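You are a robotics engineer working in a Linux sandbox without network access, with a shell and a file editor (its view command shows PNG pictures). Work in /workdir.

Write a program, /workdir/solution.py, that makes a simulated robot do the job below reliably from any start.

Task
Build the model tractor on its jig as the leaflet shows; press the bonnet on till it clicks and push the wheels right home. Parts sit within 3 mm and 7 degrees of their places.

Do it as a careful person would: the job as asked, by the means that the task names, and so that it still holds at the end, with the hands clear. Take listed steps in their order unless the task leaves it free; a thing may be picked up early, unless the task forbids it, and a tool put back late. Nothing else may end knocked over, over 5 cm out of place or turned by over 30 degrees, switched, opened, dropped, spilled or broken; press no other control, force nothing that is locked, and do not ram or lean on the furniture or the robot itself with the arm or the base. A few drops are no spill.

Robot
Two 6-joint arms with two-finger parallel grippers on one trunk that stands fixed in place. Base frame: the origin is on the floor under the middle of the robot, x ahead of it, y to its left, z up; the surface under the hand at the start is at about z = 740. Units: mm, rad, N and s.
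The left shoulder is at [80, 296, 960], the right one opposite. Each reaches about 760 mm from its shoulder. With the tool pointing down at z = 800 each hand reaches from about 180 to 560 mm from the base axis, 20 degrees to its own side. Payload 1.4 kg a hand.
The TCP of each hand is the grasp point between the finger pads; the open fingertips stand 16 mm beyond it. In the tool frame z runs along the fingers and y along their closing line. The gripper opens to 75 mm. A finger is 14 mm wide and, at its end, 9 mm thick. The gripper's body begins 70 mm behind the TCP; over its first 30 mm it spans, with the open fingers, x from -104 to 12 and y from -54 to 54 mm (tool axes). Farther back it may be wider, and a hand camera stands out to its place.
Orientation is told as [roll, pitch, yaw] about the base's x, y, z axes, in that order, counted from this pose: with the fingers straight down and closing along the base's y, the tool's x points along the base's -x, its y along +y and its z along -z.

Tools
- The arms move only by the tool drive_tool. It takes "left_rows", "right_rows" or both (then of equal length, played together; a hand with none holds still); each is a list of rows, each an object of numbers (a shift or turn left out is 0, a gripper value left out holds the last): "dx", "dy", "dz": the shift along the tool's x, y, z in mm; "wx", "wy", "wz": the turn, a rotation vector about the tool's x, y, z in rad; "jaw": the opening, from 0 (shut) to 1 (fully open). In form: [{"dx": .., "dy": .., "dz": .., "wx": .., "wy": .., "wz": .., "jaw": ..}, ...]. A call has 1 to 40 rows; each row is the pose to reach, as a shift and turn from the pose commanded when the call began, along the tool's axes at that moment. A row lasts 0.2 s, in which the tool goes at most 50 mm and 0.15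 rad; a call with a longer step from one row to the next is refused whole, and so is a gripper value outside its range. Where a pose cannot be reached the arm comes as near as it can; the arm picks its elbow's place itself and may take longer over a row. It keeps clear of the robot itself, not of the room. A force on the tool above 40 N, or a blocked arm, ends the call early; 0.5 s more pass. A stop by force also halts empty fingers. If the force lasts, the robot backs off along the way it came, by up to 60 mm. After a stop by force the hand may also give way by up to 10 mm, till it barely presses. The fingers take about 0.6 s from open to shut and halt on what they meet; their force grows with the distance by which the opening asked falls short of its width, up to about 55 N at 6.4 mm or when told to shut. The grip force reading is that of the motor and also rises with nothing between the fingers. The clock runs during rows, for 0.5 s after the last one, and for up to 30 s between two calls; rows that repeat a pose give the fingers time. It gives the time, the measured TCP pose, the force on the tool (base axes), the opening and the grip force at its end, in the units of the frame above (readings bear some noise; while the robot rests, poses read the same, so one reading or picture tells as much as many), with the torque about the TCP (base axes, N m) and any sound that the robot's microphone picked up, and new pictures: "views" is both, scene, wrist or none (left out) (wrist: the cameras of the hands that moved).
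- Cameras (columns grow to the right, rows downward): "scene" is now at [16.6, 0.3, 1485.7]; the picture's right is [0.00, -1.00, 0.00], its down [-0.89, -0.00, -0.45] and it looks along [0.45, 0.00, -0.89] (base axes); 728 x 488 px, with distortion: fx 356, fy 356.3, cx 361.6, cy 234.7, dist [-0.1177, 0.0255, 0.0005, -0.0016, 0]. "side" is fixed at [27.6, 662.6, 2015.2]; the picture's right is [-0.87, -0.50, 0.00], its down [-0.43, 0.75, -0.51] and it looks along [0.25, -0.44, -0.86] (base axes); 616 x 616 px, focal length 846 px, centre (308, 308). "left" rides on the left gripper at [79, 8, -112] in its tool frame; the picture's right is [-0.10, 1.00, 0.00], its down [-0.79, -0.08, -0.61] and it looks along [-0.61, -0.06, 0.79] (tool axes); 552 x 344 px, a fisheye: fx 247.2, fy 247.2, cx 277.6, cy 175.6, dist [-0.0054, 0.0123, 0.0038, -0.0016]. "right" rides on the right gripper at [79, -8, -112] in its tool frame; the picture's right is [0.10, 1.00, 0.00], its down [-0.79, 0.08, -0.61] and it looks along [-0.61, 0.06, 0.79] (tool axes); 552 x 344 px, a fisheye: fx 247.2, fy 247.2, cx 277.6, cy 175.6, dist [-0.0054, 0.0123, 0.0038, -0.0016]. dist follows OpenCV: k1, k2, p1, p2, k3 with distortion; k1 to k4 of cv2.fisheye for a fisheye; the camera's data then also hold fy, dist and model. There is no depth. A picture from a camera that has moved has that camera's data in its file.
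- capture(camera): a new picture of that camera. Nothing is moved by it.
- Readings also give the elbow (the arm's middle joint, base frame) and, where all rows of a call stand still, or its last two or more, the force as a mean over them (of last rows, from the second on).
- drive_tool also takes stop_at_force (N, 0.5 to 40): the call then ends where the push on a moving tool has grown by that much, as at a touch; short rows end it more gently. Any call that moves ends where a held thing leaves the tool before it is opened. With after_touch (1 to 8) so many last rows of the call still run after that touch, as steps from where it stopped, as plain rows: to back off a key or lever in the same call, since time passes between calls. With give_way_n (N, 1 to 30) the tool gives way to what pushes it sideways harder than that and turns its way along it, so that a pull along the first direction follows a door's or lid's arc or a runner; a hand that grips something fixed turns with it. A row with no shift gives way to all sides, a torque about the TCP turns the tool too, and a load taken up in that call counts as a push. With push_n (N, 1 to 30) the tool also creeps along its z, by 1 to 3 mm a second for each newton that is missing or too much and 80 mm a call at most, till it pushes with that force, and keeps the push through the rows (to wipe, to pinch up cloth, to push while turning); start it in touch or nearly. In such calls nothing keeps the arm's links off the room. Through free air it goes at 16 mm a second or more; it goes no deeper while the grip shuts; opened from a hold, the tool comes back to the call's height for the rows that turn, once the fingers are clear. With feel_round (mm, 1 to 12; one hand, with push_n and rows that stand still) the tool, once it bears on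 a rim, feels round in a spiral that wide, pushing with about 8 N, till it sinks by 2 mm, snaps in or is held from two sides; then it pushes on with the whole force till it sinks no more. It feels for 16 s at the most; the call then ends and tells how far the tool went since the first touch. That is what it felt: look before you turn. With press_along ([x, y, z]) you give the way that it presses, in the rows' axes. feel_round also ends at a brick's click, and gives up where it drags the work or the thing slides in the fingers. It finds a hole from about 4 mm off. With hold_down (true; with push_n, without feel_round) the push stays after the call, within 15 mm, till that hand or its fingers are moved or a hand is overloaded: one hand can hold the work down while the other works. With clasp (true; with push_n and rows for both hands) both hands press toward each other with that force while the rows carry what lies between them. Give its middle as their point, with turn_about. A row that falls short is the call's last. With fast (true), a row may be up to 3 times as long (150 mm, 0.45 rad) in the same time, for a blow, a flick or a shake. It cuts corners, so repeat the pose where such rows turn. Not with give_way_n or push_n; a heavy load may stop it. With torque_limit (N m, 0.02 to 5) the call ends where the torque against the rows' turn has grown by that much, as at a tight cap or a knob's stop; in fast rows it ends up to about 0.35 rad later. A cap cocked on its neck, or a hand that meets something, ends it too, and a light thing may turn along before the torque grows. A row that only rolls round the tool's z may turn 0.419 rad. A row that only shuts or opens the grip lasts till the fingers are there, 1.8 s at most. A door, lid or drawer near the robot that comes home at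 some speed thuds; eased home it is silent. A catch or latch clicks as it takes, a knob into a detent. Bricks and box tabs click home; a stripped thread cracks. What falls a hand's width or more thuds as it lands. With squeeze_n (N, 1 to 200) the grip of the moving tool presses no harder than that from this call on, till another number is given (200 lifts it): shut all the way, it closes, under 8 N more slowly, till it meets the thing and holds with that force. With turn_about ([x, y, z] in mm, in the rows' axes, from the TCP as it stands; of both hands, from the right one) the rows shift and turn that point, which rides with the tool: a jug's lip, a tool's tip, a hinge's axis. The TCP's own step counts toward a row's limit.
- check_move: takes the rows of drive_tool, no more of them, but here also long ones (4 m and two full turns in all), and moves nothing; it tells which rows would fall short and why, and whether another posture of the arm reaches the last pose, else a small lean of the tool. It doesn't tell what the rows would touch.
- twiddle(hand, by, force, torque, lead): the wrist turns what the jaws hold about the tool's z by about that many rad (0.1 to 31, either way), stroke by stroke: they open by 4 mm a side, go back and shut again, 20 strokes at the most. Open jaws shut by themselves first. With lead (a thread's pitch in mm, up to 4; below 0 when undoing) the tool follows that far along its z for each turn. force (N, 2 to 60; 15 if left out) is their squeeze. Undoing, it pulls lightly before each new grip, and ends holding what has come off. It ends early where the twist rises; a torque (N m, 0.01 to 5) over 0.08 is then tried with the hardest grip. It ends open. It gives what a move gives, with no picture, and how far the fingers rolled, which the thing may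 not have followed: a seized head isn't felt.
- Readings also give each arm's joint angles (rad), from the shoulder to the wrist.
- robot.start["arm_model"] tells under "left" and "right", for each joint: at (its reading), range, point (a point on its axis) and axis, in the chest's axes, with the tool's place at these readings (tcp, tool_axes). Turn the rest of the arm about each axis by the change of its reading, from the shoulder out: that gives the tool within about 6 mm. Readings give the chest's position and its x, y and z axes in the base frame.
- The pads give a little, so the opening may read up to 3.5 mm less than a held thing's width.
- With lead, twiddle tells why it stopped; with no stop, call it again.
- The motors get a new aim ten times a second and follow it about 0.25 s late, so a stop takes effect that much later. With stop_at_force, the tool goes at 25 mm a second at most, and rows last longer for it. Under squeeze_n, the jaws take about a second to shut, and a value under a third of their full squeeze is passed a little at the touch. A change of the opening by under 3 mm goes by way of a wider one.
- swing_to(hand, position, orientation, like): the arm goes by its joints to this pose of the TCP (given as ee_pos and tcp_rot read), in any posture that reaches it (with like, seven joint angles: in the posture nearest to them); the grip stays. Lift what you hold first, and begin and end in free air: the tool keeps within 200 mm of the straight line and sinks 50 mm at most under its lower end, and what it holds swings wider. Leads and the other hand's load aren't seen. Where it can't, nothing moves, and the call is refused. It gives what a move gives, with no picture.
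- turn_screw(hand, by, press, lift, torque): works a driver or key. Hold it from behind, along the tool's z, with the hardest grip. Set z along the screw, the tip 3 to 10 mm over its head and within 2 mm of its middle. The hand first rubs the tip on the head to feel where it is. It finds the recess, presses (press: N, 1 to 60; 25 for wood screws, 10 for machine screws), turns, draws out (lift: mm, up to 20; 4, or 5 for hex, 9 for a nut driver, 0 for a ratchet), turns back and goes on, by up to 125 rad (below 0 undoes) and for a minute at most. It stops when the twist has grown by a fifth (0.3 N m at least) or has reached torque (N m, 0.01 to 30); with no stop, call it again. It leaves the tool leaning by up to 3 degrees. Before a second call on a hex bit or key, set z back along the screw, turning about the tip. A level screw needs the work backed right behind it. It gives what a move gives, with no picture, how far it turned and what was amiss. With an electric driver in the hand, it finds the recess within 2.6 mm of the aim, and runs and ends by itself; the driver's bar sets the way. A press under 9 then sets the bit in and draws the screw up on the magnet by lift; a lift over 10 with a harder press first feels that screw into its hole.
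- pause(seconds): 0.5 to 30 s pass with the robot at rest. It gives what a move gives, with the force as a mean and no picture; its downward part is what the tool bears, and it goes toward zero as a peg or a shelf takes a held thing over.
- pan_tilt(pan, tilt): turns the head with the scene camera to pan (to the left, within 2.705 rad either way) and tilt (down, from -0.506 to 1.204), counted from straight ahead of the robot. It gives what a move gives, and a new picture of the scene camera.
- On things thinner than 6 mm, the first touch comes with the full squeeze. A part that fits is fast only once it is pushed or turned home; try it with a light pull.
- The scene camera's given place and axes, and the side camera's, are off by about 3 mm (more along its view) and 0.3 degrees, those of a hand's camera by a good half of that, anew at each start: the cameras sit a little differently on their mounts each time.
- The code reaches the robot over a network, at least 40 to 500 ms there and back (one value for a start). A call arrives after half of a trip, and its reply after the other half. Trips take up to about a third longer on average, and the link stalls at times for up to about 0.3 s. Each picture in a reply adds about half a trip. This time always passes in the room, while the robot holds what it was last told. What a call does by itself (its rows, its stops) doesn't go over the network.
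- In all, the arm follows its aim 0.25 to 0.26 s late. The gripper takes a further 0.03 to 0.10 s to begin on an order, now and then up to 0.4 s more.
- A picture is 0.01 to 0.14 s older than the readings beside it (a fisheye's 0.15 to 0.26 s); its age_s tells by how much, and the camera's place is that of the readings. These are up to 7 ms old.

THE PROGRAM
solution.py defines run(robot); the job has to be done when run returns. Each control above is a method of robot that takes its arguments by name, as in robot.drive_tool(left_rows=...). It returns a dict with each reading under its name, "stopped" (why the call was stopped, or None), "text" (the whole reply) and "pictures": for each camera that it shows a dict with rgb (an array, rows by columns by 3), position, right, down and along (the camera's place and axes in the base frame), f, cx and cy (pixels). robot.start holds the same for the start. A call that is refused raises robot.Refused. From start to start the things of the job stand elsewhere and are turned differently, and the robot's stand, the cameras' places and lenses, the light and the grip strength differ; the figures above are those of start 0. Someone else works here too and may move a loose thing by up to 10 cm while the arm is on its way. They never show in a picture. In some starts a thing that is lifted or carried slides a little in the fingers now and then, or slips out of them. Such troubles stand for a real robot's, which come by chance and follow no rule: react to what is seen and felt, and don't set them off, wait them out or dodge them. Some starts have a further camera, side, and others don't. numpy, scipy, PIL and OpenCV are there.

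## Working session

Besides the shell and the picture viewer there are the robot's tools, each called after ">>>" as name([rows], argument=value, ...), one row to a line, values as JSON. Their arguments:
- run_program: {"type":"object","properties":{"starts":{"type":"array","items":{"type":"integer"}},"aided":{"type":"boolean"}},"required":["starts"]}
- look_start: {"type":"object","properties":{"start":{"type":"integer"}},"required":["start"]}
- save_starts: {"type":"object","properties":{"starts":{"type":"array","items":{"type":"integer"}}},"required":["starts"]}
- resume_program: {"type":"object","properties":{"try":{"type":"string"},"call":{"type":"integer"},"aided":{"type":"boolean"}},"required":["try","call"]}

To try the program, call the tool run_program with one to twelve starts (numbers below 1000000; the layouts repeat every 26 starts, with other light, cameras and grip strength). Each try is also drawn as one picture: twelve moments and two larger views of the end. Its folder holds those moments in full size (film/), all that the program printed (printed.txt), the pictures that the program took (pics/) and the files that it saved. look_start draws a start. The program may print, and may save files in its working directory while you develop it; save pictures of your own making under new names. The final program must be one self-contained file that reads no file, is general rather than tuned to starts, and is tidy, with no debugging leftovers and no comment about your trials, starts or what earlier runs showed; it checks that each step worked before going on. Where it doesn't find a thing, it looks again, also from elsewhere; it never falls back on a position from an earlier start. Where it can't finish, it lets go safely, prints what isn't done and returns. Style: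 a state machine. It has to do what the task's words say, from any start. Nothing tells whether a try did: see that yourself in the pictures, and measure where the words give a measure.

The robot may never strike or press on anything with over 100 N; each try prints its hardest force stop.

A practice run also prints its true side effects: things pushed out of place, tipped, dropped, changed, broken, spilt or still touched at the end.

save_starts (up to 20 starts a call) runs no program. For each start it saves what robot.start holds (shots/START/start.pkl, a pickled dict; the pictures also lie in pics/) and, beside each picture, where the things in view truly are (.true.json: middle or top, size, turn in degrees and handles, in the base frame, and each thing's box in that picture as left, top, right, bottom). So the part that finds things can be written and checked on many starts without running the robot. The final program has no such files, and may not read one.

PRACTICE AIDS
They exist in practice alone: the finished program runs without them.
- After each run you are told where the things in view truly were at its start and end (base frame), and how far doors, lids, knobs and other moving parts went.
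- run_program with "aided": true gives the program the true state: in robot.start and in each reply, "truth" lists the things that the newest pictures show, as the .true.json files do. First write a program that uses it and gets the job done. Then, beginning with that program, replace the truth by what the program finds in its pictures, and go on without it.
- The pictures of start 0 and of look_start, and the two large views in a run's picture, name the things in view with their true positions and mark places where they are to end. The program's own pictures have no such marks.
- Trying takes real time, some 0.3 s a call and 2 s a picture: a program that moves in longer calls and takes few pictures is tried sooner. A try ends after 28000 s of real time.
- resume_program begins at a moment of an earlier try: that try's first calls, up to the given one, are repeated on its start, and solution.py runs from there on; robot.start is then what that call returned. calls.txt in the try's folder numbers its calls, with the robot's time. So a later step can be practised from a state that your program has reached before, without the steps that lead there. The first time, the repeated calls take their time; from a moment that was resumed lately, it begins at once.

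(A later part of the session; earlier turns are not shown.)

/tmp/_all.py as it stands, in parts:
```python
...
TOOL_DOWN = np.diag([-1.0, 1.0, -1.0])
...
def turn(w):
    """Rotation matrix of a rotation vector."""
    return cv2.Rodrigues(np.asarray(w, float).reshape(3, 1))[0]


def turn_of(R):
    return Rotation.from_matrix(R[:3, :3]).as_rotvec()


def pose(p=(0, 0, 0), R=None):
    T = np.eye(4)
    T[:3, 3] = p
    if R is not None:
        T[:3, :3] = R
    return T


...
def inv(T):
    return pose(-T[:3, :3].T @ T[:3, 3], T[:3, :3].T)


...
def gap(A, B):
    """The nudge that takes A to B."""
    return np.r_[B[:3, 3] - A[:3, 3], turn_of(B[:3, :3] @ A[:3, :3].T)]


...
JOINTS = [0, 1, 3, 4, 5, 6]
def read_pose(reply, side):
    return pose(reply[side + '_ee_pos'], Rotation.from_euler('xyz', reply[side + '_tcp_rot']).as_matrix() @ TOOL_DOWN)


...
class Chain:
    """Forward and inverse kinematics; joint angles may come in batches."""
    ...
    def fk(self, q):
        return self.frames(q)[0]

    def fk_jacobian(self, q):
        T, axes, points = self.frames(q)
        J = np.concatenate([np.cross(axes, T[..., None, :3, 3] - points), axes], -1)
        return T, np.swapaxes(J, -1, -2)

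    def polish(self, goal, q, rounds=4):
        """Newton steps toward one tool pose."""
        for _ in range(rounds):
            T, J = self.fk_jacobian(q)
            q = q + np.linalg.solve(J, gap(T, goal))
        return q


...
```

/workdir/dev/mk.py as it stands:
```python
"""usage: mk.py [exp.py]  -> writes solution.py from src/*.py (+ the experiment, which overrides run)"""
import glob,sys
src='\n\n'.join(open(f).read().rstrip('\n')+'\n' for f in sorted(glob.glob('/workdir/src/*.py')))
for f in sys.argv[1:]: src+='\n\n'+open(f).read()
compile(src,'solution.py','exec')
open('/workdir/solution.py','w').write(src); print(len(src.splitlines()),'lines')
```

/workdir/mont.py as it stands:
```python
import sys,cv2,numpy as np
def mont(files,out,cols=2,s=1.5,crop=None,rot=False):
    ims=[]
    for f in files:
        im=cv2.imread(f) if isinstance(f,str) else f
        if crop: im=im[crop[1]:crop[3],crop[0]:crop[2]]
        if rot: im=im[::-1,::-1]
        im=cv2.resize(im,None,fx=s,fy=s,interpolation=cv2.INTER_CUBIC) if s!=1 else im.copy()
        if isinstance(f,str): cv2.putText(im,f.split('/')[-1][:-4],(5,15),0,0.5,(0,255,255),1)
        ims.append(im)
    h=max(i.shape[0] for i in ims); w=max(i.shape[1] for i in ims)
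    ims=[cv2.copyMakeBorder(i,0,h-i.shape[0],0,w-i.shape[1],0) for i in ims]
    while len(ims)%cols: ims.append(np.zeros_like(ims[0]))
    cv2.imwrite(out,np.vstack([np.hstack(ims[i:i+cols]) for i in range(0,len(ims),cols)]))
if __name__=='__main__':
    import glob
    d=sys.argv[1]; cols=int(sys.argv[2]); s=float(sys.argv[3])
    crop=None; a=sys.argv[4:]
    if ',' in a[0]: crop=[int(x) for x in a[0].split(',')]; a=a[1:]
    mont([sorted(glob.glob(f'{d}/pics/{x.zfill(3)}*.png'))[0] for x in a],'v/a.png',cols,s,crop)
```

View /workdir/v/a.png

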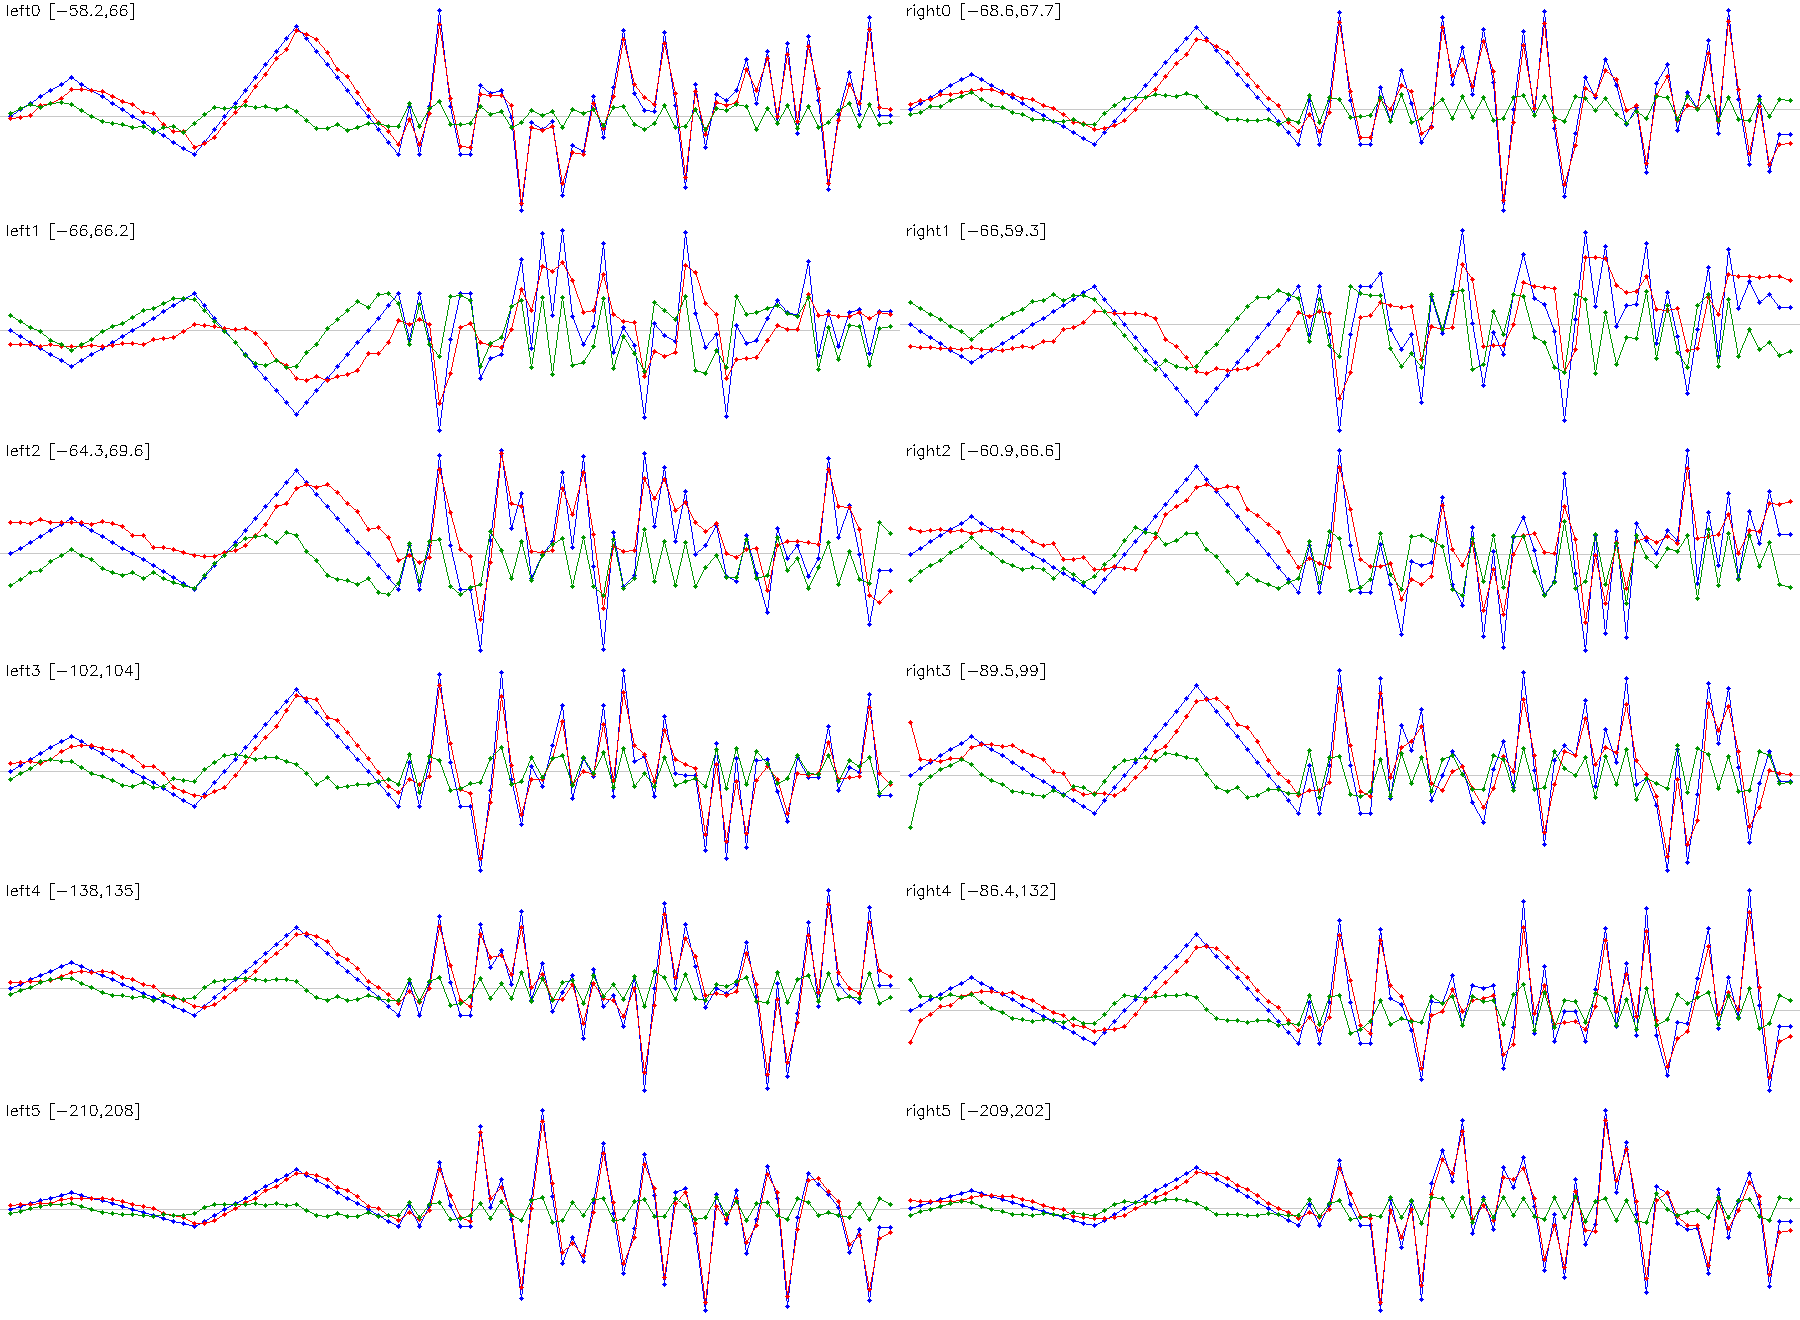

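```bash
cd /workdir; cat > dev/e1.py <<'E'
import time, pickle
def run(robot):
    rng=np.random.default_rng(0)
    r=robot.start; ch={s:Chain(r,s) for s in ('left','right')}
    log=[]
    goal={'left':pose((420,180,880),turn([0,0,-1.0])@TOOL_DOWN),'right':pose((520,-150,900),turn([0,-0.5,0])@turn([0,0,0.8])@TOOL_DOWN)}
    cmd={};qc={}
    for s in goal:
        e=Rotation.from_matrix(goal[s][:3,:3]@TOOL_DOWN).as_euler('xyz')
        r=robot.swing_to(hand=s,position=list(map(float,goal[s][:3,3])),orientation=list(map(float,e)))
        cmd[s]=goal[s]; qc[s]=ch[s].polish(goal[s],np.array(r[s+'_joint angles'])[JOINTS])
    q0=dict(qc)
    def row(A,B):
        D=inv(A)@B
        return dict(zip(('dx','dy','dz','wx','wy','wz'),map(float,np.r_[D[:3,3],turn_of(D)])))
    def go(path,tag):
        nonlocal r
        kw={s+'_rows':[row(cmd[s],ch[s].fk(p[s])) for p in path] for s in qc}
        r=robot.drive_tool(**kw)
        for s in qc: qc[s]=path[-1][s]; cmd[s]=ch[s].fk(qc[s])
        log.append((tag,dict(qc),{k:v for k,v in r.items() if k!='pictures'},path))
    def meas(): return {s:ch[s].polish(read_pose(r,s),qc[s]) for s in qc}
    sg=np.array([1,1,-1,1,1,1.])
    go([{s:qc[s]+0.04*sg for s in qc}],'pre')
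    for k in range(30): go([{s:qc[s]+0.002*sg for s in qc}],'ramp')
    for k in range(3):
        r=robot.pause(seconds=3); log.append(('pause',dict(qc),r,None))
    db=np.array([7,22,18,20,20,22])*1e-3
    for n in (1,2):
      for k in range(36):
        m=meas(); x={s:rng.uniform(-0.004,0.02,6)*rng.choice([-1,1],6) for s in qc}
        amp={s:rng.choice([-1,1],6)*(db+rng.uniform(-0.005,0.02,6)) for s in qc}
        go([{s:m[s]+amp[s] for s in qc}]*n+[m],'pulse%d'%n)
    # decaying shake
    for k in range(12):
        t={s:q0[s]+rng.uniform(-0.02,0.02,6) for s in qc}
        path=[]
        for i,a in enumerate([0.012,0.012,-0.008,-0.008,0.004,0.004,-0.002,-0.002,0.0,0.0]):
            path+=[{s:t[s]+sg*((db*(1 if (i//2)%2==0 else -1))+a) for s in qc}]
        go([t]+[{s:(t[s]+path[0][s])/2 for s in qc}]+path+[t],'shake')
    pickle.dump(({k:v for k,v in robot.start.items() if k!='pictures'},log),open('log.pkl','wb'))
E
python3 dev/mk.py dev/e1.py
```

```text
343 lines
```

>>> run_program(starts=[1,4], aided=true)

```text
start 1: the program crashed; ended at 136 s after 109 calls; force stops 0; side effects: none; picture: runs/005_start1/film.png
truly, at the start (base frame, mm): engine block middle [353.0, 58.0, 765.0], turned 46.0 degrees; radiator middle [503.0, 373.0, 760.0], turned -98.0 degrees; exhaust stack middle [525.0, 160.0, 776.0], turned -90.0 degrees; steering wheel middle [545.0, 309.0, 756.0], turned -3.0 degrees; tractor seat middle [392.0, 210.0, 769.0], turned -74.0 degrees; mudguard middle [415.0, 128.0, 759.0], turned -13.0 degrees; big rear wheel middle [390.0, -190.0, 791.0], turned -90.0 degrees; small front wheel middle [605.0, -135.0, 774.0], turned -90.0 degrees; mudguard middle [553.0, -178.0, 759.0], turned 138.0 degrees; big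 rear wheel middle [490.0, -250.0, 791.0], turned -90.0 degrees; small front wheel middle [605.0, -230.0, 774.0], turned -90.0 degrees; bonnet middle [508.0, 221.0, 766.0], turned 12.0 degrees; tractor chassis middle [470.0, 0.0, 816.0], turned -90.0 degrees; tractor kit board middle [505.0, 0.0, 769.0], turned -90.0 degrees
truly, at the end (base frame, mm): engine block middle [353.0, 58.0, 765.0], turned 46.0 degrees; radiator middle [503.0, 373.0, 760.0], turned -98.0 degrees; exhaust stack middle [525.0, 160.0, 776.0], turned -90.0 degrees; steering wheel middle [545.0, 309.0, 756.0], turned -3.0 degrees; tractor seat middle [392.0, 210.0, 769.0], turned -74.0 degrees; mudguard middle [415.0, 128.0, 759.0], turned -13.0 degrees; big rear wheel middle [390.0, -190.0, 791.0], turned -90.0 degrees; small front wheel middle [605.0, -135.0, 774.0], turned -90.0 degrees; mudguard middle [553.0, -178.0, 759.0], turned 138.0 degrees; big rear wheel middle [490.0, -250.0, 791.0], turned -90.0 degrees; small front wheel middle [605.0, -230.0, 774.0], turned -90.0 degrees; bonnet middle [508.0, 221.0, 766.0], turned 12.0 degrees; tractor chassis middle [470.0, 1.0, 816.0], turned -90.0 degrees; tractor kit board middle [505.0, 0.0, 769.0], turned -90.0 degrees; tractor leaflet middle [806.0, -5.0, 873.0], turned -94.0 degrees
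Traceback (most recent call last):
  File "solution.py", line 342, in run
    go([t]+[{s:(t[s]+path[0][s])/2 for s in qc}]+path+[t],'shake')
    ~~^^^^^^^^^^^^^^^^^^^^^^^^^^^^^^^^^^^^^^^^^^^^^^^^^^^^^^^^^^^^
  File "solution.py", line 321, in go
    r=robot.drive_tool(**kw)
Refused: row 1 steps farther than a row can; nothing moved

start 4: the program crashed; ended at 133 s after 109 calls; force stops 0; side effects: none; picture: runs/005_start4/film.png
truly, at the start (base frame, mm): engine block middle [520.0, -40.0, 765.0], turned -131.0 degrees; radiator middle [323.0, -71.0, 770.0], turned 50.0 degrees; exhaust stack middle [475.0, 160.0, 776.0], turned -90.0 degrees; steering wheel middle [474.0, 229.0, 756.0], turned 91.0 degrees; tractor seat middle [448.0, 350.0, 759.0], turned -49.0 degrees; mudguard middle [552.0, 60.0, 759.0], turned -42.0 degrees; big rear wheel middle [340.0, -190.0, 791.0], turned -90.0 degrees; small front wheel middle [555.0, -135.0, 774.0], turned -90.0 degrees; mudguard middle [490.0, -180.0, 759.0], turned -115.0 degrees; big rear wheel middle [440.0, -250.0, 791.0], turned -90.0 degrees; small front wheel middle [555.0, -230.0, 774.0], turned -90.0 degrees; bonnet middle [355.0, 159.0, 766.0], turned 88.0 degrees; tractor chassis middle [420.0, 0.0, 816.0], turned -90.0 degrees; tractor kit board middle [455.0, 0.0, 769.0], turned -90.0 degrees
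truly, at the end (base frame, mm): engine block middle [520.0, -40.0, 765.0], turned -131.0 degrees; radiator middle [323.0, -71.0, 770.0], turned 50.0 degrees; exhaust stack middle [475.0, 160.0, 776.0], turned -90.0 degrees; steering wheel middle [474.0, 229.0, 756.0], turned 91.0 degrees; tractor seat middle [448.0, 350.0, 759.0], turned -49.0 degrees; mudguard middle [552.0, 60.0, 759.0], turned -42.0 degrees; big rear wheel middle [340.0, -190.0, 791.0], turned -90.0 degrees; small front wheel middle [555.0, -135.0, 774.0], turned -90.0 degrees; mudguard middle [490.0, -180.0, 759.0], turned -115.0 degrees; big rear wheel middle [440.0, -250.0, 791.0], turned -90.0 degrees; small front wheel middle [555.0, -230.0, 774.0], turned -90.0 degrees; bonnet middle [427.0, 228.0, 766.0], turned 90.0 degrees; tractor chassis middle [420.0, 0.0, 816.0], turned -90.0 degrees; tractor kit board middle [455.0, 0.0, 769.0], turned -90.0 degrees; tractor leaflet middle [760.0, -5.0, 873.0], turned -91.0 degrees
Traceback (most recent call last):
  File "solution.py", line 342, in run
    go([t]+[{s:(t[s]+path[0][s])/2 for s in qc}]+path+[t],'shake')
    ~~^^^^^^^^^^^^^^^^^^^^^^^^^^^^^^^^^^^^^^^^^^^^^^^^^^^^^^^^^^^^
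  File "solution.py", line 321, in go
    r=robot.drive_tool(**kw)
Refused: row 1 steps farther than a row can; nothing moved
```

```bash
cd /workdir; python3 - <<'E'
s=open('dev/e1.py').read()
s=s.replace("(420,180,880)","(420,180,920)")
s=s.replace("amp={s:rng.choice([-1,1],6)*","amp={s:np.where(np.abs(q0[s]-m[s])>0.015,np.sign(q0[s]-m[s]),rng.choice([-1,1],6))*")
s=s.replace("        log.append((tag,dict(qc),{k:v for k,v in r.items() if k!='pictures'},path))","        log.append((tag,dict(qc),{k:v for k,v in r.items() if k!='pictures'},path))\n        pickle.dump(({k:v for k,v in robot.start.items() if k!='pictures'},log),open('log.pkl','wb'))")
open('dev/e1.py','w').write(s)
E
python3 dev/mk.py dev/e1.py
```

```text
344 lines
```

>>> run_program(starts=[1], aided=true)

```text
start 1: the program ran to its end; ended at 178 s after 120 calls; force stops 0; side effects: none; picture: runs/006_start1/film.png
truly, at the start (base frame, mm): engine block middle [353.0, 58.0, 765.0], turned 46.0 degrees; radiator middle [503.0, 373.0, 760.0], turned -98.0 degrees; exhaust stack middle [525.0, 160.0, 776.0], turned -90.0 degrees; steering wheel middle [545.0, 309.0, 756.0], turned -3.0 degrees; tractor seat middle [392.0, 210.0, 769.0], turned -74.0 degrees; mudguard middle [415.0, 128.0, 759.0], turned -13.0 degrees; big rear wheel middle [390.0, -190.0, 791.0], turned -90.0 degrees; small front wheel middle [605.0, -135.0, 774.0], turned -90.0 degrees; mudguard middle [553.0, -178.0, 759.0], turned 138.0 degrees; big rear wheel middle [490.0, -250.0, 791.0], turned -90.0 degrees; small front wheel middle [605.0, -230.0, 774.0], turned -90.0 degrees; bonnet middle [508.0, 221.0, 766.0], turned 12.0 degrees; tractor chassis middle [470.0, 0.0, 816.0], turned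 -90.0 degrees; tractor kit board middle [505.0, 0.0, 769.0], turned -90.0 degrees
truly, at the end (base frame, mm): engine block middle [353.0, 58.0, 765.0], turned 46.0 degrees; radiator middle [503.0, 373.0, 760.0], turned -98.0 degrees; exhaust stack middle [525.0, 160.0, 776.0], turned -90.0 degrees; steering wheel middle [545.0, 309.0, 756.0], turned -3.0 degrees; tractor seat middle [392.0, 210.0, 769.0], turned -74.0 degrees; mudguard middle [415.0, 128.0, 759.0], turned -13.0 degrees; big rear wheel middle [390.0, -190.0, 791.0], turned -90.0 degrees; small front wheel middle [605.0, -135.0, 774.0], turned -90.0 degrees; mudguard middle [553.0, -178.0, 759.0], turned 138.0 degrees; big rear wheel middle [490.0, -250.0, 791.0], turned -90.0 degrees; small front wheel middle [605.0, -230.0, 774.0], turned -90.0 degrees; bonnet middle [508.0, 221.0, 766.0], turned 12.0 degrees; tractor chassis middle [470.0, 0.0, 816.0], turned -90.0 degrees; tractor kit board middle [505.0, 0.0, 769.0], turned -90.0 degrees; tractor leaflet middle [806.0, -5.0, 873.0], turned -94.0 degrees
```

```bash
cd /workdir/dev; cat >> lib.py <<'E'
def scatter(sets,w=450,h=260,title=''):
    im=np.full((h,w,3),255,np.uint8); al=np.concatenate([np.asarray(s,float) for s in sets]); lo,hi=al.min(0),al.max(0)+1e-9
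    f=lambda p:(int(10+(p[0]-lo[0])/(hi[0]-lo[0])*(w-20)),int(h-10-(p[1]-lo[1])/(hi[1]-lo[1])*(h-20)))
    for x in range(-100,101,10): cv2.line(im,f((x,lo[1])),f((x,hi[1])),(225,225,225) if x else (150,150,150))
    for y in range(-100,101,5): cv2.line(im,f((lo[0],y)),f((hi[0],y)),(225,225,225) if y else (150,150,150))
    for s,c in zip(sets,[(255,0,0),(0,0,255),(0,150,0),(200,0,200),(0,160,160),(120,120,0)]):
        for p in s: cv2.circle(im,f(p),2,c,-1)
    cv2.putText(im,f'{title} {lo.round(0)} {hi.round(0)}',(5,15),0,0.45,(0,0,0)); return im
def lastrun(s): return sorted(glob.glob(f'/workdir/runs/*_start{s}'),key=lambda f:int(os.path.basename(f).split('_')[0]))[-1]
E
cat > t4.py <<'E'
from lib import *
st,log=pickle.load(open(lastrun(1)+'/log.pkl','rb'))
ims=[]
tags=np.array([l[0] for l in log])
for s in ('left','right'):
    ch=Chain(st,s)
    qc=np.array([l[1][s] for l in log]); qm=np.array([np.array(l[2][s+'_joint angles'])[JOINTS] for l in log])
    qp=np.array([ch.polish(read_pose(l[2],s),q) for l,q in zip(log,qm)])
    np.set_printoptions(precision=1)
    n=34
    print(((qp[:n]-qp[0])*1e3).T)
    print('shake',((qp-qc)[tags=='shake']*1e3).mean(0),((qp-qc)[tags=='shake']*1e3).std(0))
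    for j in range(6):
        sets=[[((log[i][3][0][s][j]-qp[i-1,j])*1e3,(qp[i,j]-qp[i-1,j])*1e3) for i in np.nonzero(tags==t)[0]] for t in ('pulse1','pulse2')]
        ims.append(scatter(sets,title=f'{s}{j}'))
mont(ims,'/workdir/v/a.png',3,1)
print(np.diff([l[2]['t'] for l in log])[25:45])
E
python3 t4.py
```

```text
[[  0.    0.4   1.5   2.4   8.7  10.   10.9  12.4  14.7  18.6  18.7  20.4  22.7  22.4  24.8  26.8  28.8  35.   35.8  36.4  37.9  38.7  40.5  47.8  48.   48.2  50.4
   50.5  52.2  58.5  58.7  59.9  60.1  60.5]
 [  0.    6.6   8.4   9.2  12.5  13.3  13.7  21.5  26.2  27.6  27.1  26.5  27.8  30.9  37.9  36.6  37.4  41.8  43.6  52.   51.7  54.   55.3  55.8  56.4  57.3  63.1
   65.1  63.4  65.4  68.1  68.   68.4  69.6]
 [  0.   -9.4 -11.1 -11.9 -14.1 -15.3 -15.5 -25.  -31.  -33.5 -33.9 -32.8 -34.3 -36.9 -43.8 -41.6 -42.5 -52.4 -55.2 -61.3 -60.7 -63.5 -65.5 -65.5 -66.1 -68.1 -69.8
  -73.3 -70.3 -71.5 -75.  -75.3 -77.8 -79.7]
 [  0.    8.8  13.2  13.3  15.4  16.5  16.4  21.1  27.9  30.7  32.7  31.3  32.3  34.5  40.5  38.7  38.9  46.9  49.8  53.4  54.3  56.6  57.5  58.5  59.   60.1  63.7
   67.   64.   66.4  69.   68.4  69.6  70.8]
 [  0.    7.3   7.8   7.8  15.7  18.4  18.3  19.2  20.   25.1  27.   26.5  29.2  28.5  32.1  33.7  33.6  43.   43.9  43.9  45.7  46.7  46.6  53.9  55.3  55.2  56.1
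   57.1  58.2  65.   66.   67.7  67.1  66.4]
 [  0.    5.5   7.7   8.6  12.8  14.1  15.1  14.6  20.1  28.   28.1  27.8  30.1  29.9  32.5  34.5  36.4  40.6  43.4  44.3  44.8  45.7  47.5  52.7  52.9  54.1  55.8
   55.9  57.5  63.8  64.1  65.2  65.4  63.8]]
shake [-1.9 11.8 -9.3  4.3  3.5  3.7] [1.1 3.2 3.8 2.5 1.4 1.2]
[[  0.    0.5   1.5   6.    8.    9.9  10.6  13.8  16.3  18.9  21.1  22.6  24.7  24.8  27.3  28.5  31.1  33.9  35.7  38.   40.4  41.5  44.3  44.7  48.7  50.4  52.7
   54.5  56.9  58.7  63.   64.7  65.3  66. ]
 [  0.    0.6   1.5   5.2   4.8   6.4   4.8  14.2  12.5  13.3  14.4  14.6  17.1  17.7  28.1  28.6  27.9  35.9  36.6  37.8  38.7  39.4  42.5  44.7  47.3  49.7  50.4
   49.2  53.9  56.5  55.6  57.2  58.4  58. ]
 [  0.   -1.   -2.8  -4.8  -6.3  -7.7  -4.6 -16.1 -12.  -12.6 -15.  -15.6 -15.7 -16.6 -31.8 -32.8 -30.8 -41.  -42.7 -43.2 -42.2 -43.3 -45.6 -46.8 -52.6 -56.1 -57.3
  -55.2 -59.5 -60.9 -59.7 -61.8 -63.9 -63.7]
 [  0.    2.5   3.7   4.4   6.7   6.9   3.4  19.4  14.7  14.8  16.4  16.9  17.9  18.3  32.4  36.5  33.8  42.8  43.9  44.8  45.2  46.   49.4  48.8  54.3  58.5  59.6
   57.1  62.8  64.8  63.6  63.6  64.6  63.3]
 [  0.    8.9   9.3  17.3  18.1  18.9  19.4  22.9  26.4  28.4  29.3  31.4  33.6  33.7  34.1  35.   35.   40.5  42.2  45.6  47.2  47.6  51.8  52.3  53.7  58.3  59.2
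   58.9  61.6  63.3  69.2  71.3  71.6  71.2]
 [  0.    6.    6.9  10.   11.8  13.6  14.5  22.7  22.9  25.3  27.3  26.6  29.   29.1  31.6  33.2  35.1  43.6  45.2  46.9  49.   50.   50.9  52.2  53.8  57.7  60.
   61.   62.5  63.9  66.5  67.1  67.7  68.5]]
shake [ 2.6  6.3 -4.5  6.9  4.1  4.5] [1.5 2.5 5.5 3.5 1.6 1.4]
[1.1 0.9 1.  0.9 1.  3.7 3.8 3.7 1.2 1.3 1.2 1.2 1.1 1.2 1.3 1.1 1.2 1.1 1.2 1.1]
```

View /workdir/v/a.png

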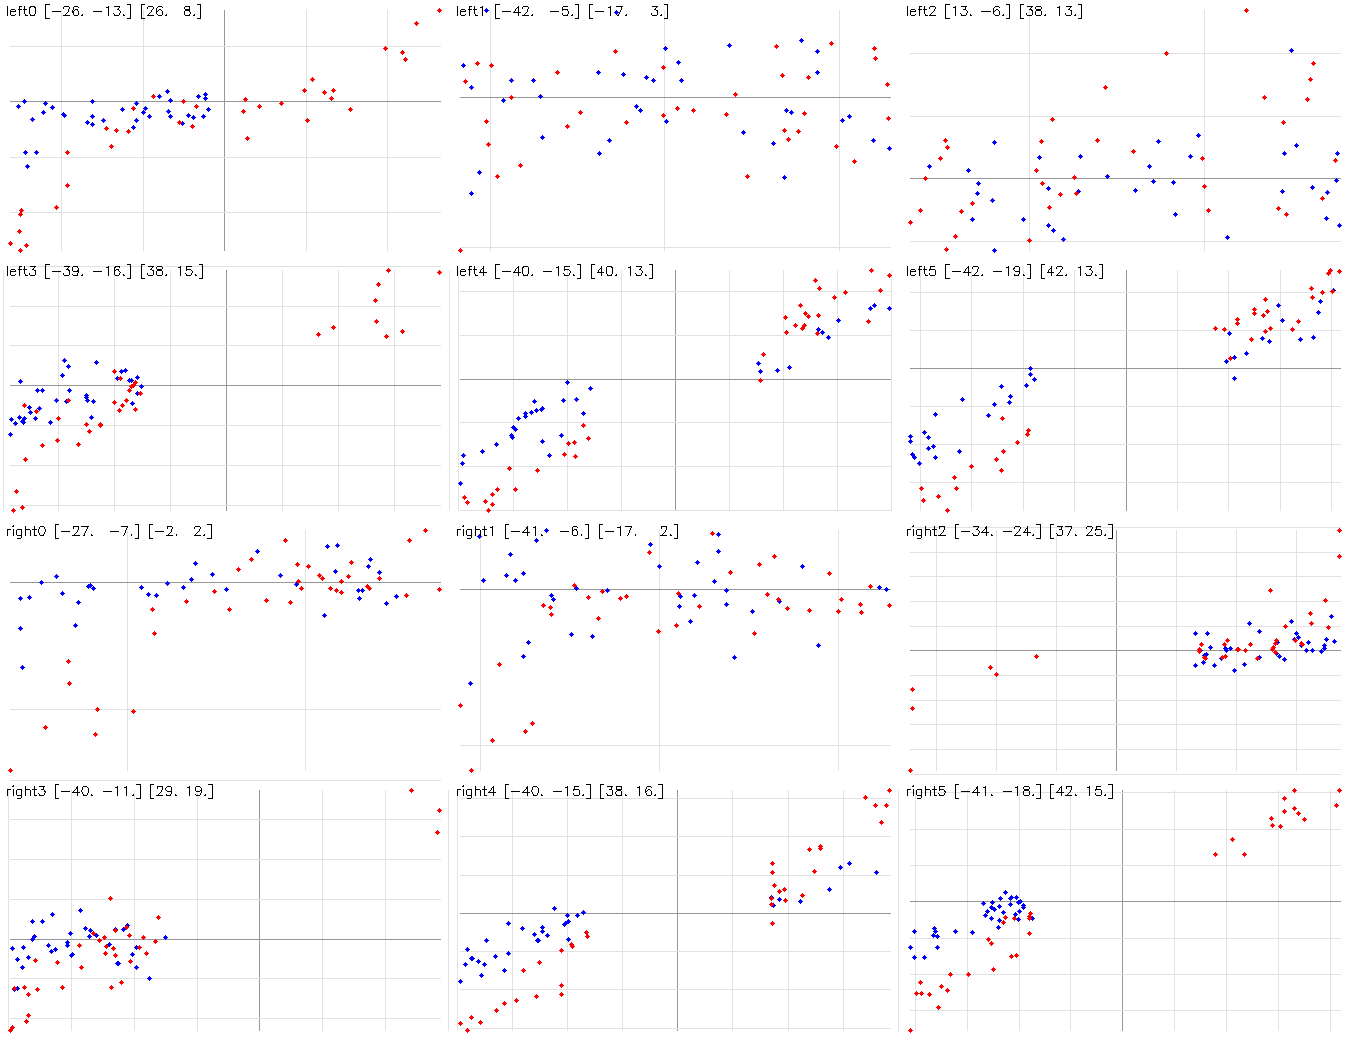

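```bash
cd /workdir/dev; cat > t4.py <<'E'
from lib import *
st,log=pickle.load(open(lastrun(1)+'/log.pkl','rb'))
tags=np.array([l[0] for l in log]);ims=[]
for s in ('left','right'):
    ch=Chain(st,s)
    qc=np.array([l[1][s] for l in log]); qm=np.array([np.array(l[2][s+'_joint angles'])[JOINTS] for l in log])
    n=34
    print(((qm[:n]-qm[0])*1e3).T.round().astype(int)); print('lag',((qc-qm)[1:31]*1e3).mean(0),((qc-qm)[1:31]*1e3).std(0))
    g=np.array([gap(ch.fk(q),read_pose(l[2],s)) for l,q in zip(log,qm)]); g[:,3:]*=1e3
    print('fk-read',g.mean(0),g.std(0), np.diff(g,axis=0).std(0)/1.41)
    print('shake',((qm-qc)[tags=='shake']*1e3).mean(0),((qm-qc)[tags=='shake']*1e3).std(0))
    for j in range(6):
        sets=[[((log[i][3][0][s][j]-qm[i-1,j])*1e3,(qm[i,j]-qm[i-1,j])*1e3) for i in np.nonzero(tags==t)[0]] for t in ('pulse1','pulse2')]
        ims.append(scatter(sets,title=f'{s}{j}'))
mont(ims,'/workdir/v/a.png',3,0.8)
# force against lag
for run in ('004_start1','004_start2'):
  st,log=pickle.load(open(f'/workdir/runs/{run}/log.pkl','rb'))
  for s in ('left','right'):
    ch=Chain(st,s)
    qc=np.array([l[1][s] for l in log]); qm=np.array([np.array(l[2][s+'_joint angles'])[JOINTS] for l in log])
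    W=np.array([np.r_[l[2][s+'_force'],l[2][s+'_moment']] for l in log])
    T,J=ch.fk_jacobian(qm); J[:,:3]*=1e-3
    tau=np.einsum('nij,ni->nj',J,W)
    A=np.c_[qc-qm,np.ones(len(qc))][2:]
    k=np.linalg.lstsq(A,tau[2:],rcond=None)[0]; print(run,s);print(k.T.round(0), (tau[2:]-A@k).std(0))
E
python3 t4.py
```

```text
[[  0   0   0   2   9   9  11  13  14  18  18  20  23  23  25  27  28  35  35  37  37  39  41  47  47  47  49  51  51  58  58  60  60  60]
 [  0   7   9   9  12  12  14  23  26  28  28  28  28  32  39  39  39  42  44  53  54  54  54  56  58  58  65  65  65  66  68  68  70  70]
 [  0  -8 -10 -10 -14 -14 -14 -28 -29 -33 -33 -33 -35 -36 -42 -42 -43 -52 -52 -61 -63 -63 -63 -64 -66 -66 -71 -71 -71 -73 -75 -77 -77 -78]
 [  0   7  13  13  14  14  14  23  27  30  32  32  32  34  39  39  39  46  47  53  54  56  56  58  60  60  65  67  65  68  68  68  68  70]
 [  0   7   7   7  16  18  18  18  19  23  26  26  28  28  32  33  33  42  44  42  46  46  46  53  56  56  54  56  56  65  65  65  67  67]
 [  0   5   5   7  12  14  14  14  19  26  26  27  29  29  31  33  34  40  43  43  43  45  45  52  52  54  54  55  55  62  62  62  62  64]]
lag [  8.66  19.11 -13.7   11.66  11.25  11.07] [1.55 3.28 5.5  3.03 2.32 2.05]
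fk-read [ 0.26 -0.25 -0.09 -0.02  0.23 -0.32] [0.25 0.29 0.28 1.01 1.14 1.05] [0.26 0.28 0.25 1.01 1.05 0.96]
shake [-2.29 10.16 -7.57  3.83  3.88  4.3 ] [1.14 2.46 4.   2.61 1.04 1.27]
[[  0   0   2   5   7   9  10  14  15  19  19  22  24  24  26  28  29  33  35  38  40  40  43  43  49  49  52  54  56  57  63  64  64  64]
 [  0   0   0   6   6   6   6  14  14  14  14  14  18  18  28  28  28  37  37  37  39  39  42  46  46  49  49  51  54  56  56  58  58  58]
 [  0   0  -2  -6  -6  -6  -6 -14 -14 -14 -16 -16 -16 -16 -32 -32 -33 -40 -40 -42 -44 -44 -46 -47 -51 -56 -56 -58 -61 -61 -61 -63 -63 -65]
 [  0   3   3   5   5   5   5  17  17  17  17  17  17  17  33  35  36  42  43  43  45  47  49  49  52  59  59  59  64  64  64  64  64  64]
 [  0   9  11  16  18  18  18  23  27  28  28  32  32  34  34  34  34  41  42  46  48  48  51  51  53  56  56  58  60  62  69  70  70  70]
 [  0   7   7   9  12  14  14  25  25  25  26  28  28  30  31  33  35  44  45  47  49  49  51  52  54  56  58  59  63  63  66  68  68  68]]
lag [  5.46  21.88 -17.34  13.16  15.25  11.88] [1.24 2.48 4.18 4.91 2.23 2.31]
fk-read [-0.01 -0.36  0.    0.03  0.08 -0.43] [0.23 0.31 0.37 0.98 1.11 1.08] [0.21 0.3  0.35 0.97 1.08 1.04]
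shake [ 3.26  6.68 -5.27  6.78  4.33  5.08] [1.64 2.6  5.69 4.13 1.44 1.34]
004_start1 left
[[-27.   1.  -1.  -1.  -2.   1.   0.]
 [  4.  -4. -41.  -5.   0.   0.  -0.]
 [ -1.  32. -73. -12.   0.  -3.  -0.]
 [ -4.  34. -42. -11.   0.  -3.  -0.]
 [ 15.   0.  -1.   1.  -2.   1.  -0.]
 [ -5.  -2.   2.  -0.  -0.  -3.   0.]] [0.19 0.23 0.43 0.29 0.09 0.04]
004_start1 right
[[-33.  -9.  11.  -3.   4.  -3.  -0.]
 [ -3. -11. -46.  -5.  -5.   2.  -0.]
 [ -4.  27. -76.  -8. -11.   3.   0.]
 [ -1.  30. -45.  -7.  -7.   2.   0.]
 [ 13.   6.  -1.   1.  -3.   2.   0.]
 [ -3.   2.  -4.  -0.  -1.  -3.   0.]] [0.25 0.28 0.47 0.31 0.1  0.05]
004_start2 left
[[-29.   4.  -0.  -4.  -0.   2.  -0.]
 [ -3.  -8. -46.  -3.  -4.   4.  -0.]
 [ -0.  30. -83.  -4.  -9.   5.  -0.]
 [  2.  35. -47.  -4.  -6.   2.  -0.]
 [ 15.  -1.  -1.   2.  -3.   1.  -0.]
 [ -5.  -1.   2.  -1.  -0.  -3.   0.]] [0.17 0.23 0.41 0.27 0.07 0.03]
004_start2 right
[[-48. -10.  10.   1.   2.  -1.   0.]
 [-10.  -7. -51.  -2.   1.  -0.  -0.]
 [-12.  38. -85.  -5.   1.  -1.  -0.]
 [ -5.  38. -51.  -6.   0.  -0.   0.]
 [ 18.   6.   0.  -0.  -4.   2.  -0.]
 [ -5.   3.  -5.   0.   0.  -3.  -0.]] [0.24 0.29 0.47 0.29 0.09 0.04]
```

View /workdir/v/a.png

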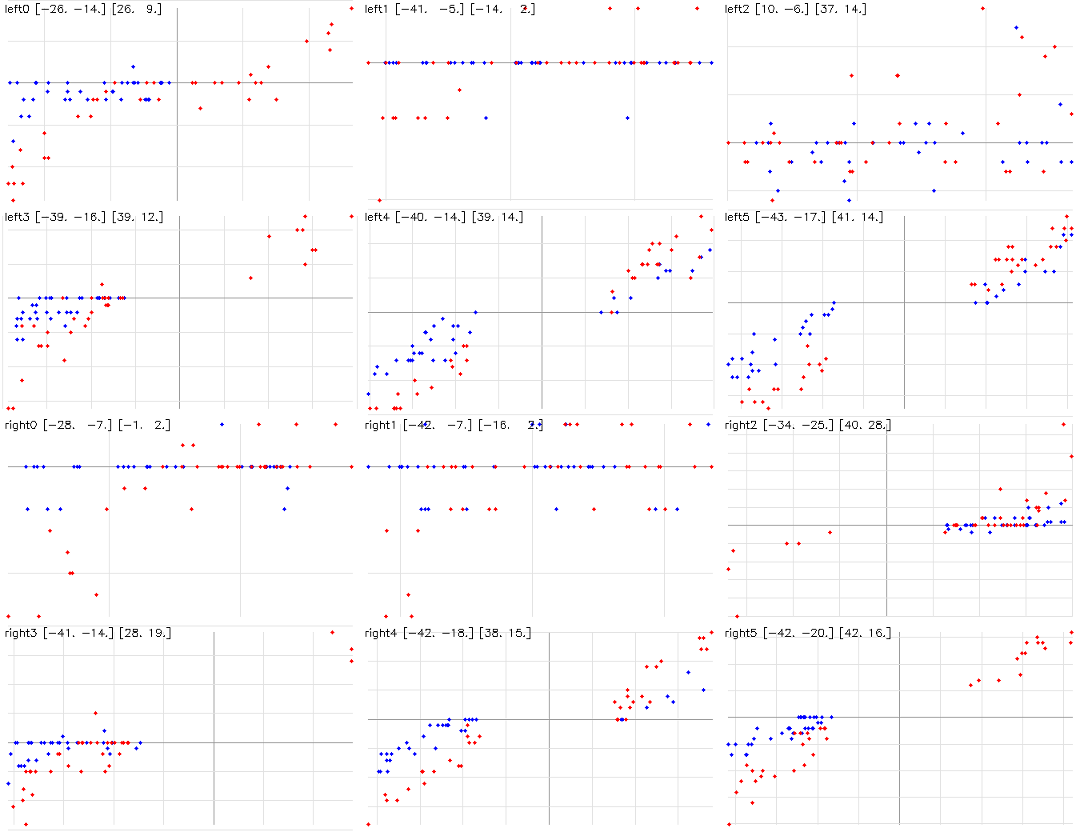

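```bash
cd /workdir/dev; cat > t4.py <<'E'
from lib import *
from scipy.optimize import least_squares
st,log=pickle.load(open(lastrun(1)+'/log.pkl','rb'))
for s in ('left','right'):
    ch=Chain(st,s)
    g=np.array([ch.fk(l[1][s])[:3,3]-l[2][s+'_ee_pos'] for l in log[:34]]); print(g.T.round(1))
for run in ('004_start1','004_start2','004_start3'):
  st,log=pickle.load(open(f'/workdir/runs/{run}/log.pkl','rb'))
  for s in ('left','right'):
    ch=Chain(st,s)
    qc=np.array([l[1][s] for l in log]); qm=np.array([np.array(l[2][s+'_joint angles'])[JOINTS] for l in log])
    f=lambda p:(np.clip(qm[1:-1],qc[2:]-p[6:]-p[:6],qc[2:]-p[6:]+p[:6])-qm[2:])
    p=least_squares(lambda p:f(p).ravel(),np.r_[np.ones(6)*0.01,np.zeros(6)]).x
    e=f(p); dp=ch.fk(qm[2:]+e)[:,:3,3]-ch.fk(qm[2:])[:,:3,3]
    print(run,s,'d',(p[:6]*1e3).round(1),'b',(p[6:]*1e3).round(1),'res',(e.std(0)*1e3).round(1),'tcp',dp.std(0))
E
python3 t4.py
```

```text
[[ 0.1 -0.4  0.2 -0.1  0.2 -0.  -0.2 -1.2 -0.7 -0.5 -0.5 -0.5 -0.7 -0.9 -1.1 -1.  -1.  -1.4 -1.4 -1.9 -1.7 -1.9 -2.1 -1.4 -1.8 -2.1 -1.5 -1.8 -1.8 -1.2 -1.6 -1.7 -1.9
  -2. ]
 [-0.5 -1.7 -2.1 -2.1 -1.4 -1.8 -1.8 -1.5 -1.2 -0.8 -1.7 -1.4 -1.3 -1.8 -1.8 -1.8 -1.4 -0.7 -1.  -1.  -1.3 -1.6 -1.2 -0.2 -0.7 -0.9 -1.  -1.5 -1.4 -0.7 -1.1 -0.8 -0.5
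  -0.2]
 [-2.4 -2.7 -2.8 -2.8 -2.6 -2.8 -2.9 -2.4 -2.5 -2.9 -3.4 -3.5 -3.6 -3.3 -2.7 -2.9 -2.9 -4.1 -4.4 -2.9 -3.2 -3.2 -3.3 -3.6 -3.7 -4.  -2.6 -2.9 -3.  -3.  -3.  -3.1 -3.5
  -3.5]]
[[-0.1 -0.3 -0.6 -0.6 -0.5 -0.7 -0.9  0.3  0.1  0.1 -0.  -0.2  0.1 -0.4 -0.5 -0.   0.  -0.1 -0.3 -0.2  0.2 -0.   0.3 -0.3 -0.1 -0.2 -0.1 -0.1  0.2  0.4  0.5  0.3  0.2
   0.1]
 [ 0.1  1.8  2.   1.7  1.5  1.3  1.6  1.6  1.6  1.2  0.9  1.1  1.3  1.8  1.2  1.7  1.1  0.9  0.9  1.   0.9  1.1  1.2  1.6  0.5  1.   0.7  0.4  0.5  0.7  0.2 -0.5 -0.9
  -1.4]
 [-3.6 -4.1 -4.6 -4.1 -5.  -5.  -5.4 -4.  -4.4 -4.6 -5.1 -5.6 -4.9 -5.2 -4.6 -4.8 -5.  -4.4 -4.9 -5.  -4.6 -5.  -4.6 -4.4 -5.  -5.2 -5.6 -5.9 -5.3 -4.8 -5.5 -5.5 -5.5
  -5.7]]
004_start1 left d [ 7.3 22.2 15.1 15.9 14.3 15.7] b [ 0.5 -0.3 -5.8  2.   0.4 -0.2] res [1.7 2.2 3.8 3.2 3.9 5.2] tcp [1.   0.82 0.71]
004_start1 right d [ 5.9 21.8 17.5 20.2 15.1 18.3] b [-0.2 -3.9 -3.9  2.   1.   1. ] res [1.9 2.5 3.6 3.9 3.8 5.6] tcp [0.93 1.   1.01]
004_start2 left d [ 6.  21.9 15.6 14.3 15.  15.1] b [ 0.3 -2.3 -5.9  1.3 -0.1 -0.4] res [1.7 2.3 2.9 3.6 3.5 4.8] tcp [0.88 0.72 0.66]
004_start2 right d [ 7.8 22.1 16.3 16.9 15.4 17.9] b [ 0.3 -4.5 -4.6  2.2  1.5  0.4] res [1.8 1.7 3.1 3.7 3.7 4.8] tcp [0.87 1.02 0.99]
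004_start3 left d [ 7.3 22.7 15.  14.1 17.5 14.6] b [-0.4 -1.7 -4.3  0.4 -0.1 -0.6] res [2.1 1.9 3.3 3.6 3.9 4.6] tcp [0.83 0.87 0.74]
004_start3 right d [ 8.2 22.3 17.8 20.3 16.5 18.5] b [-0.  -4.7 -3.1  1.   1.6  1.1] res [2.  2.4 3.5 3.6 3.9 5.3] tcp [0.91 1.09 0.94]
```

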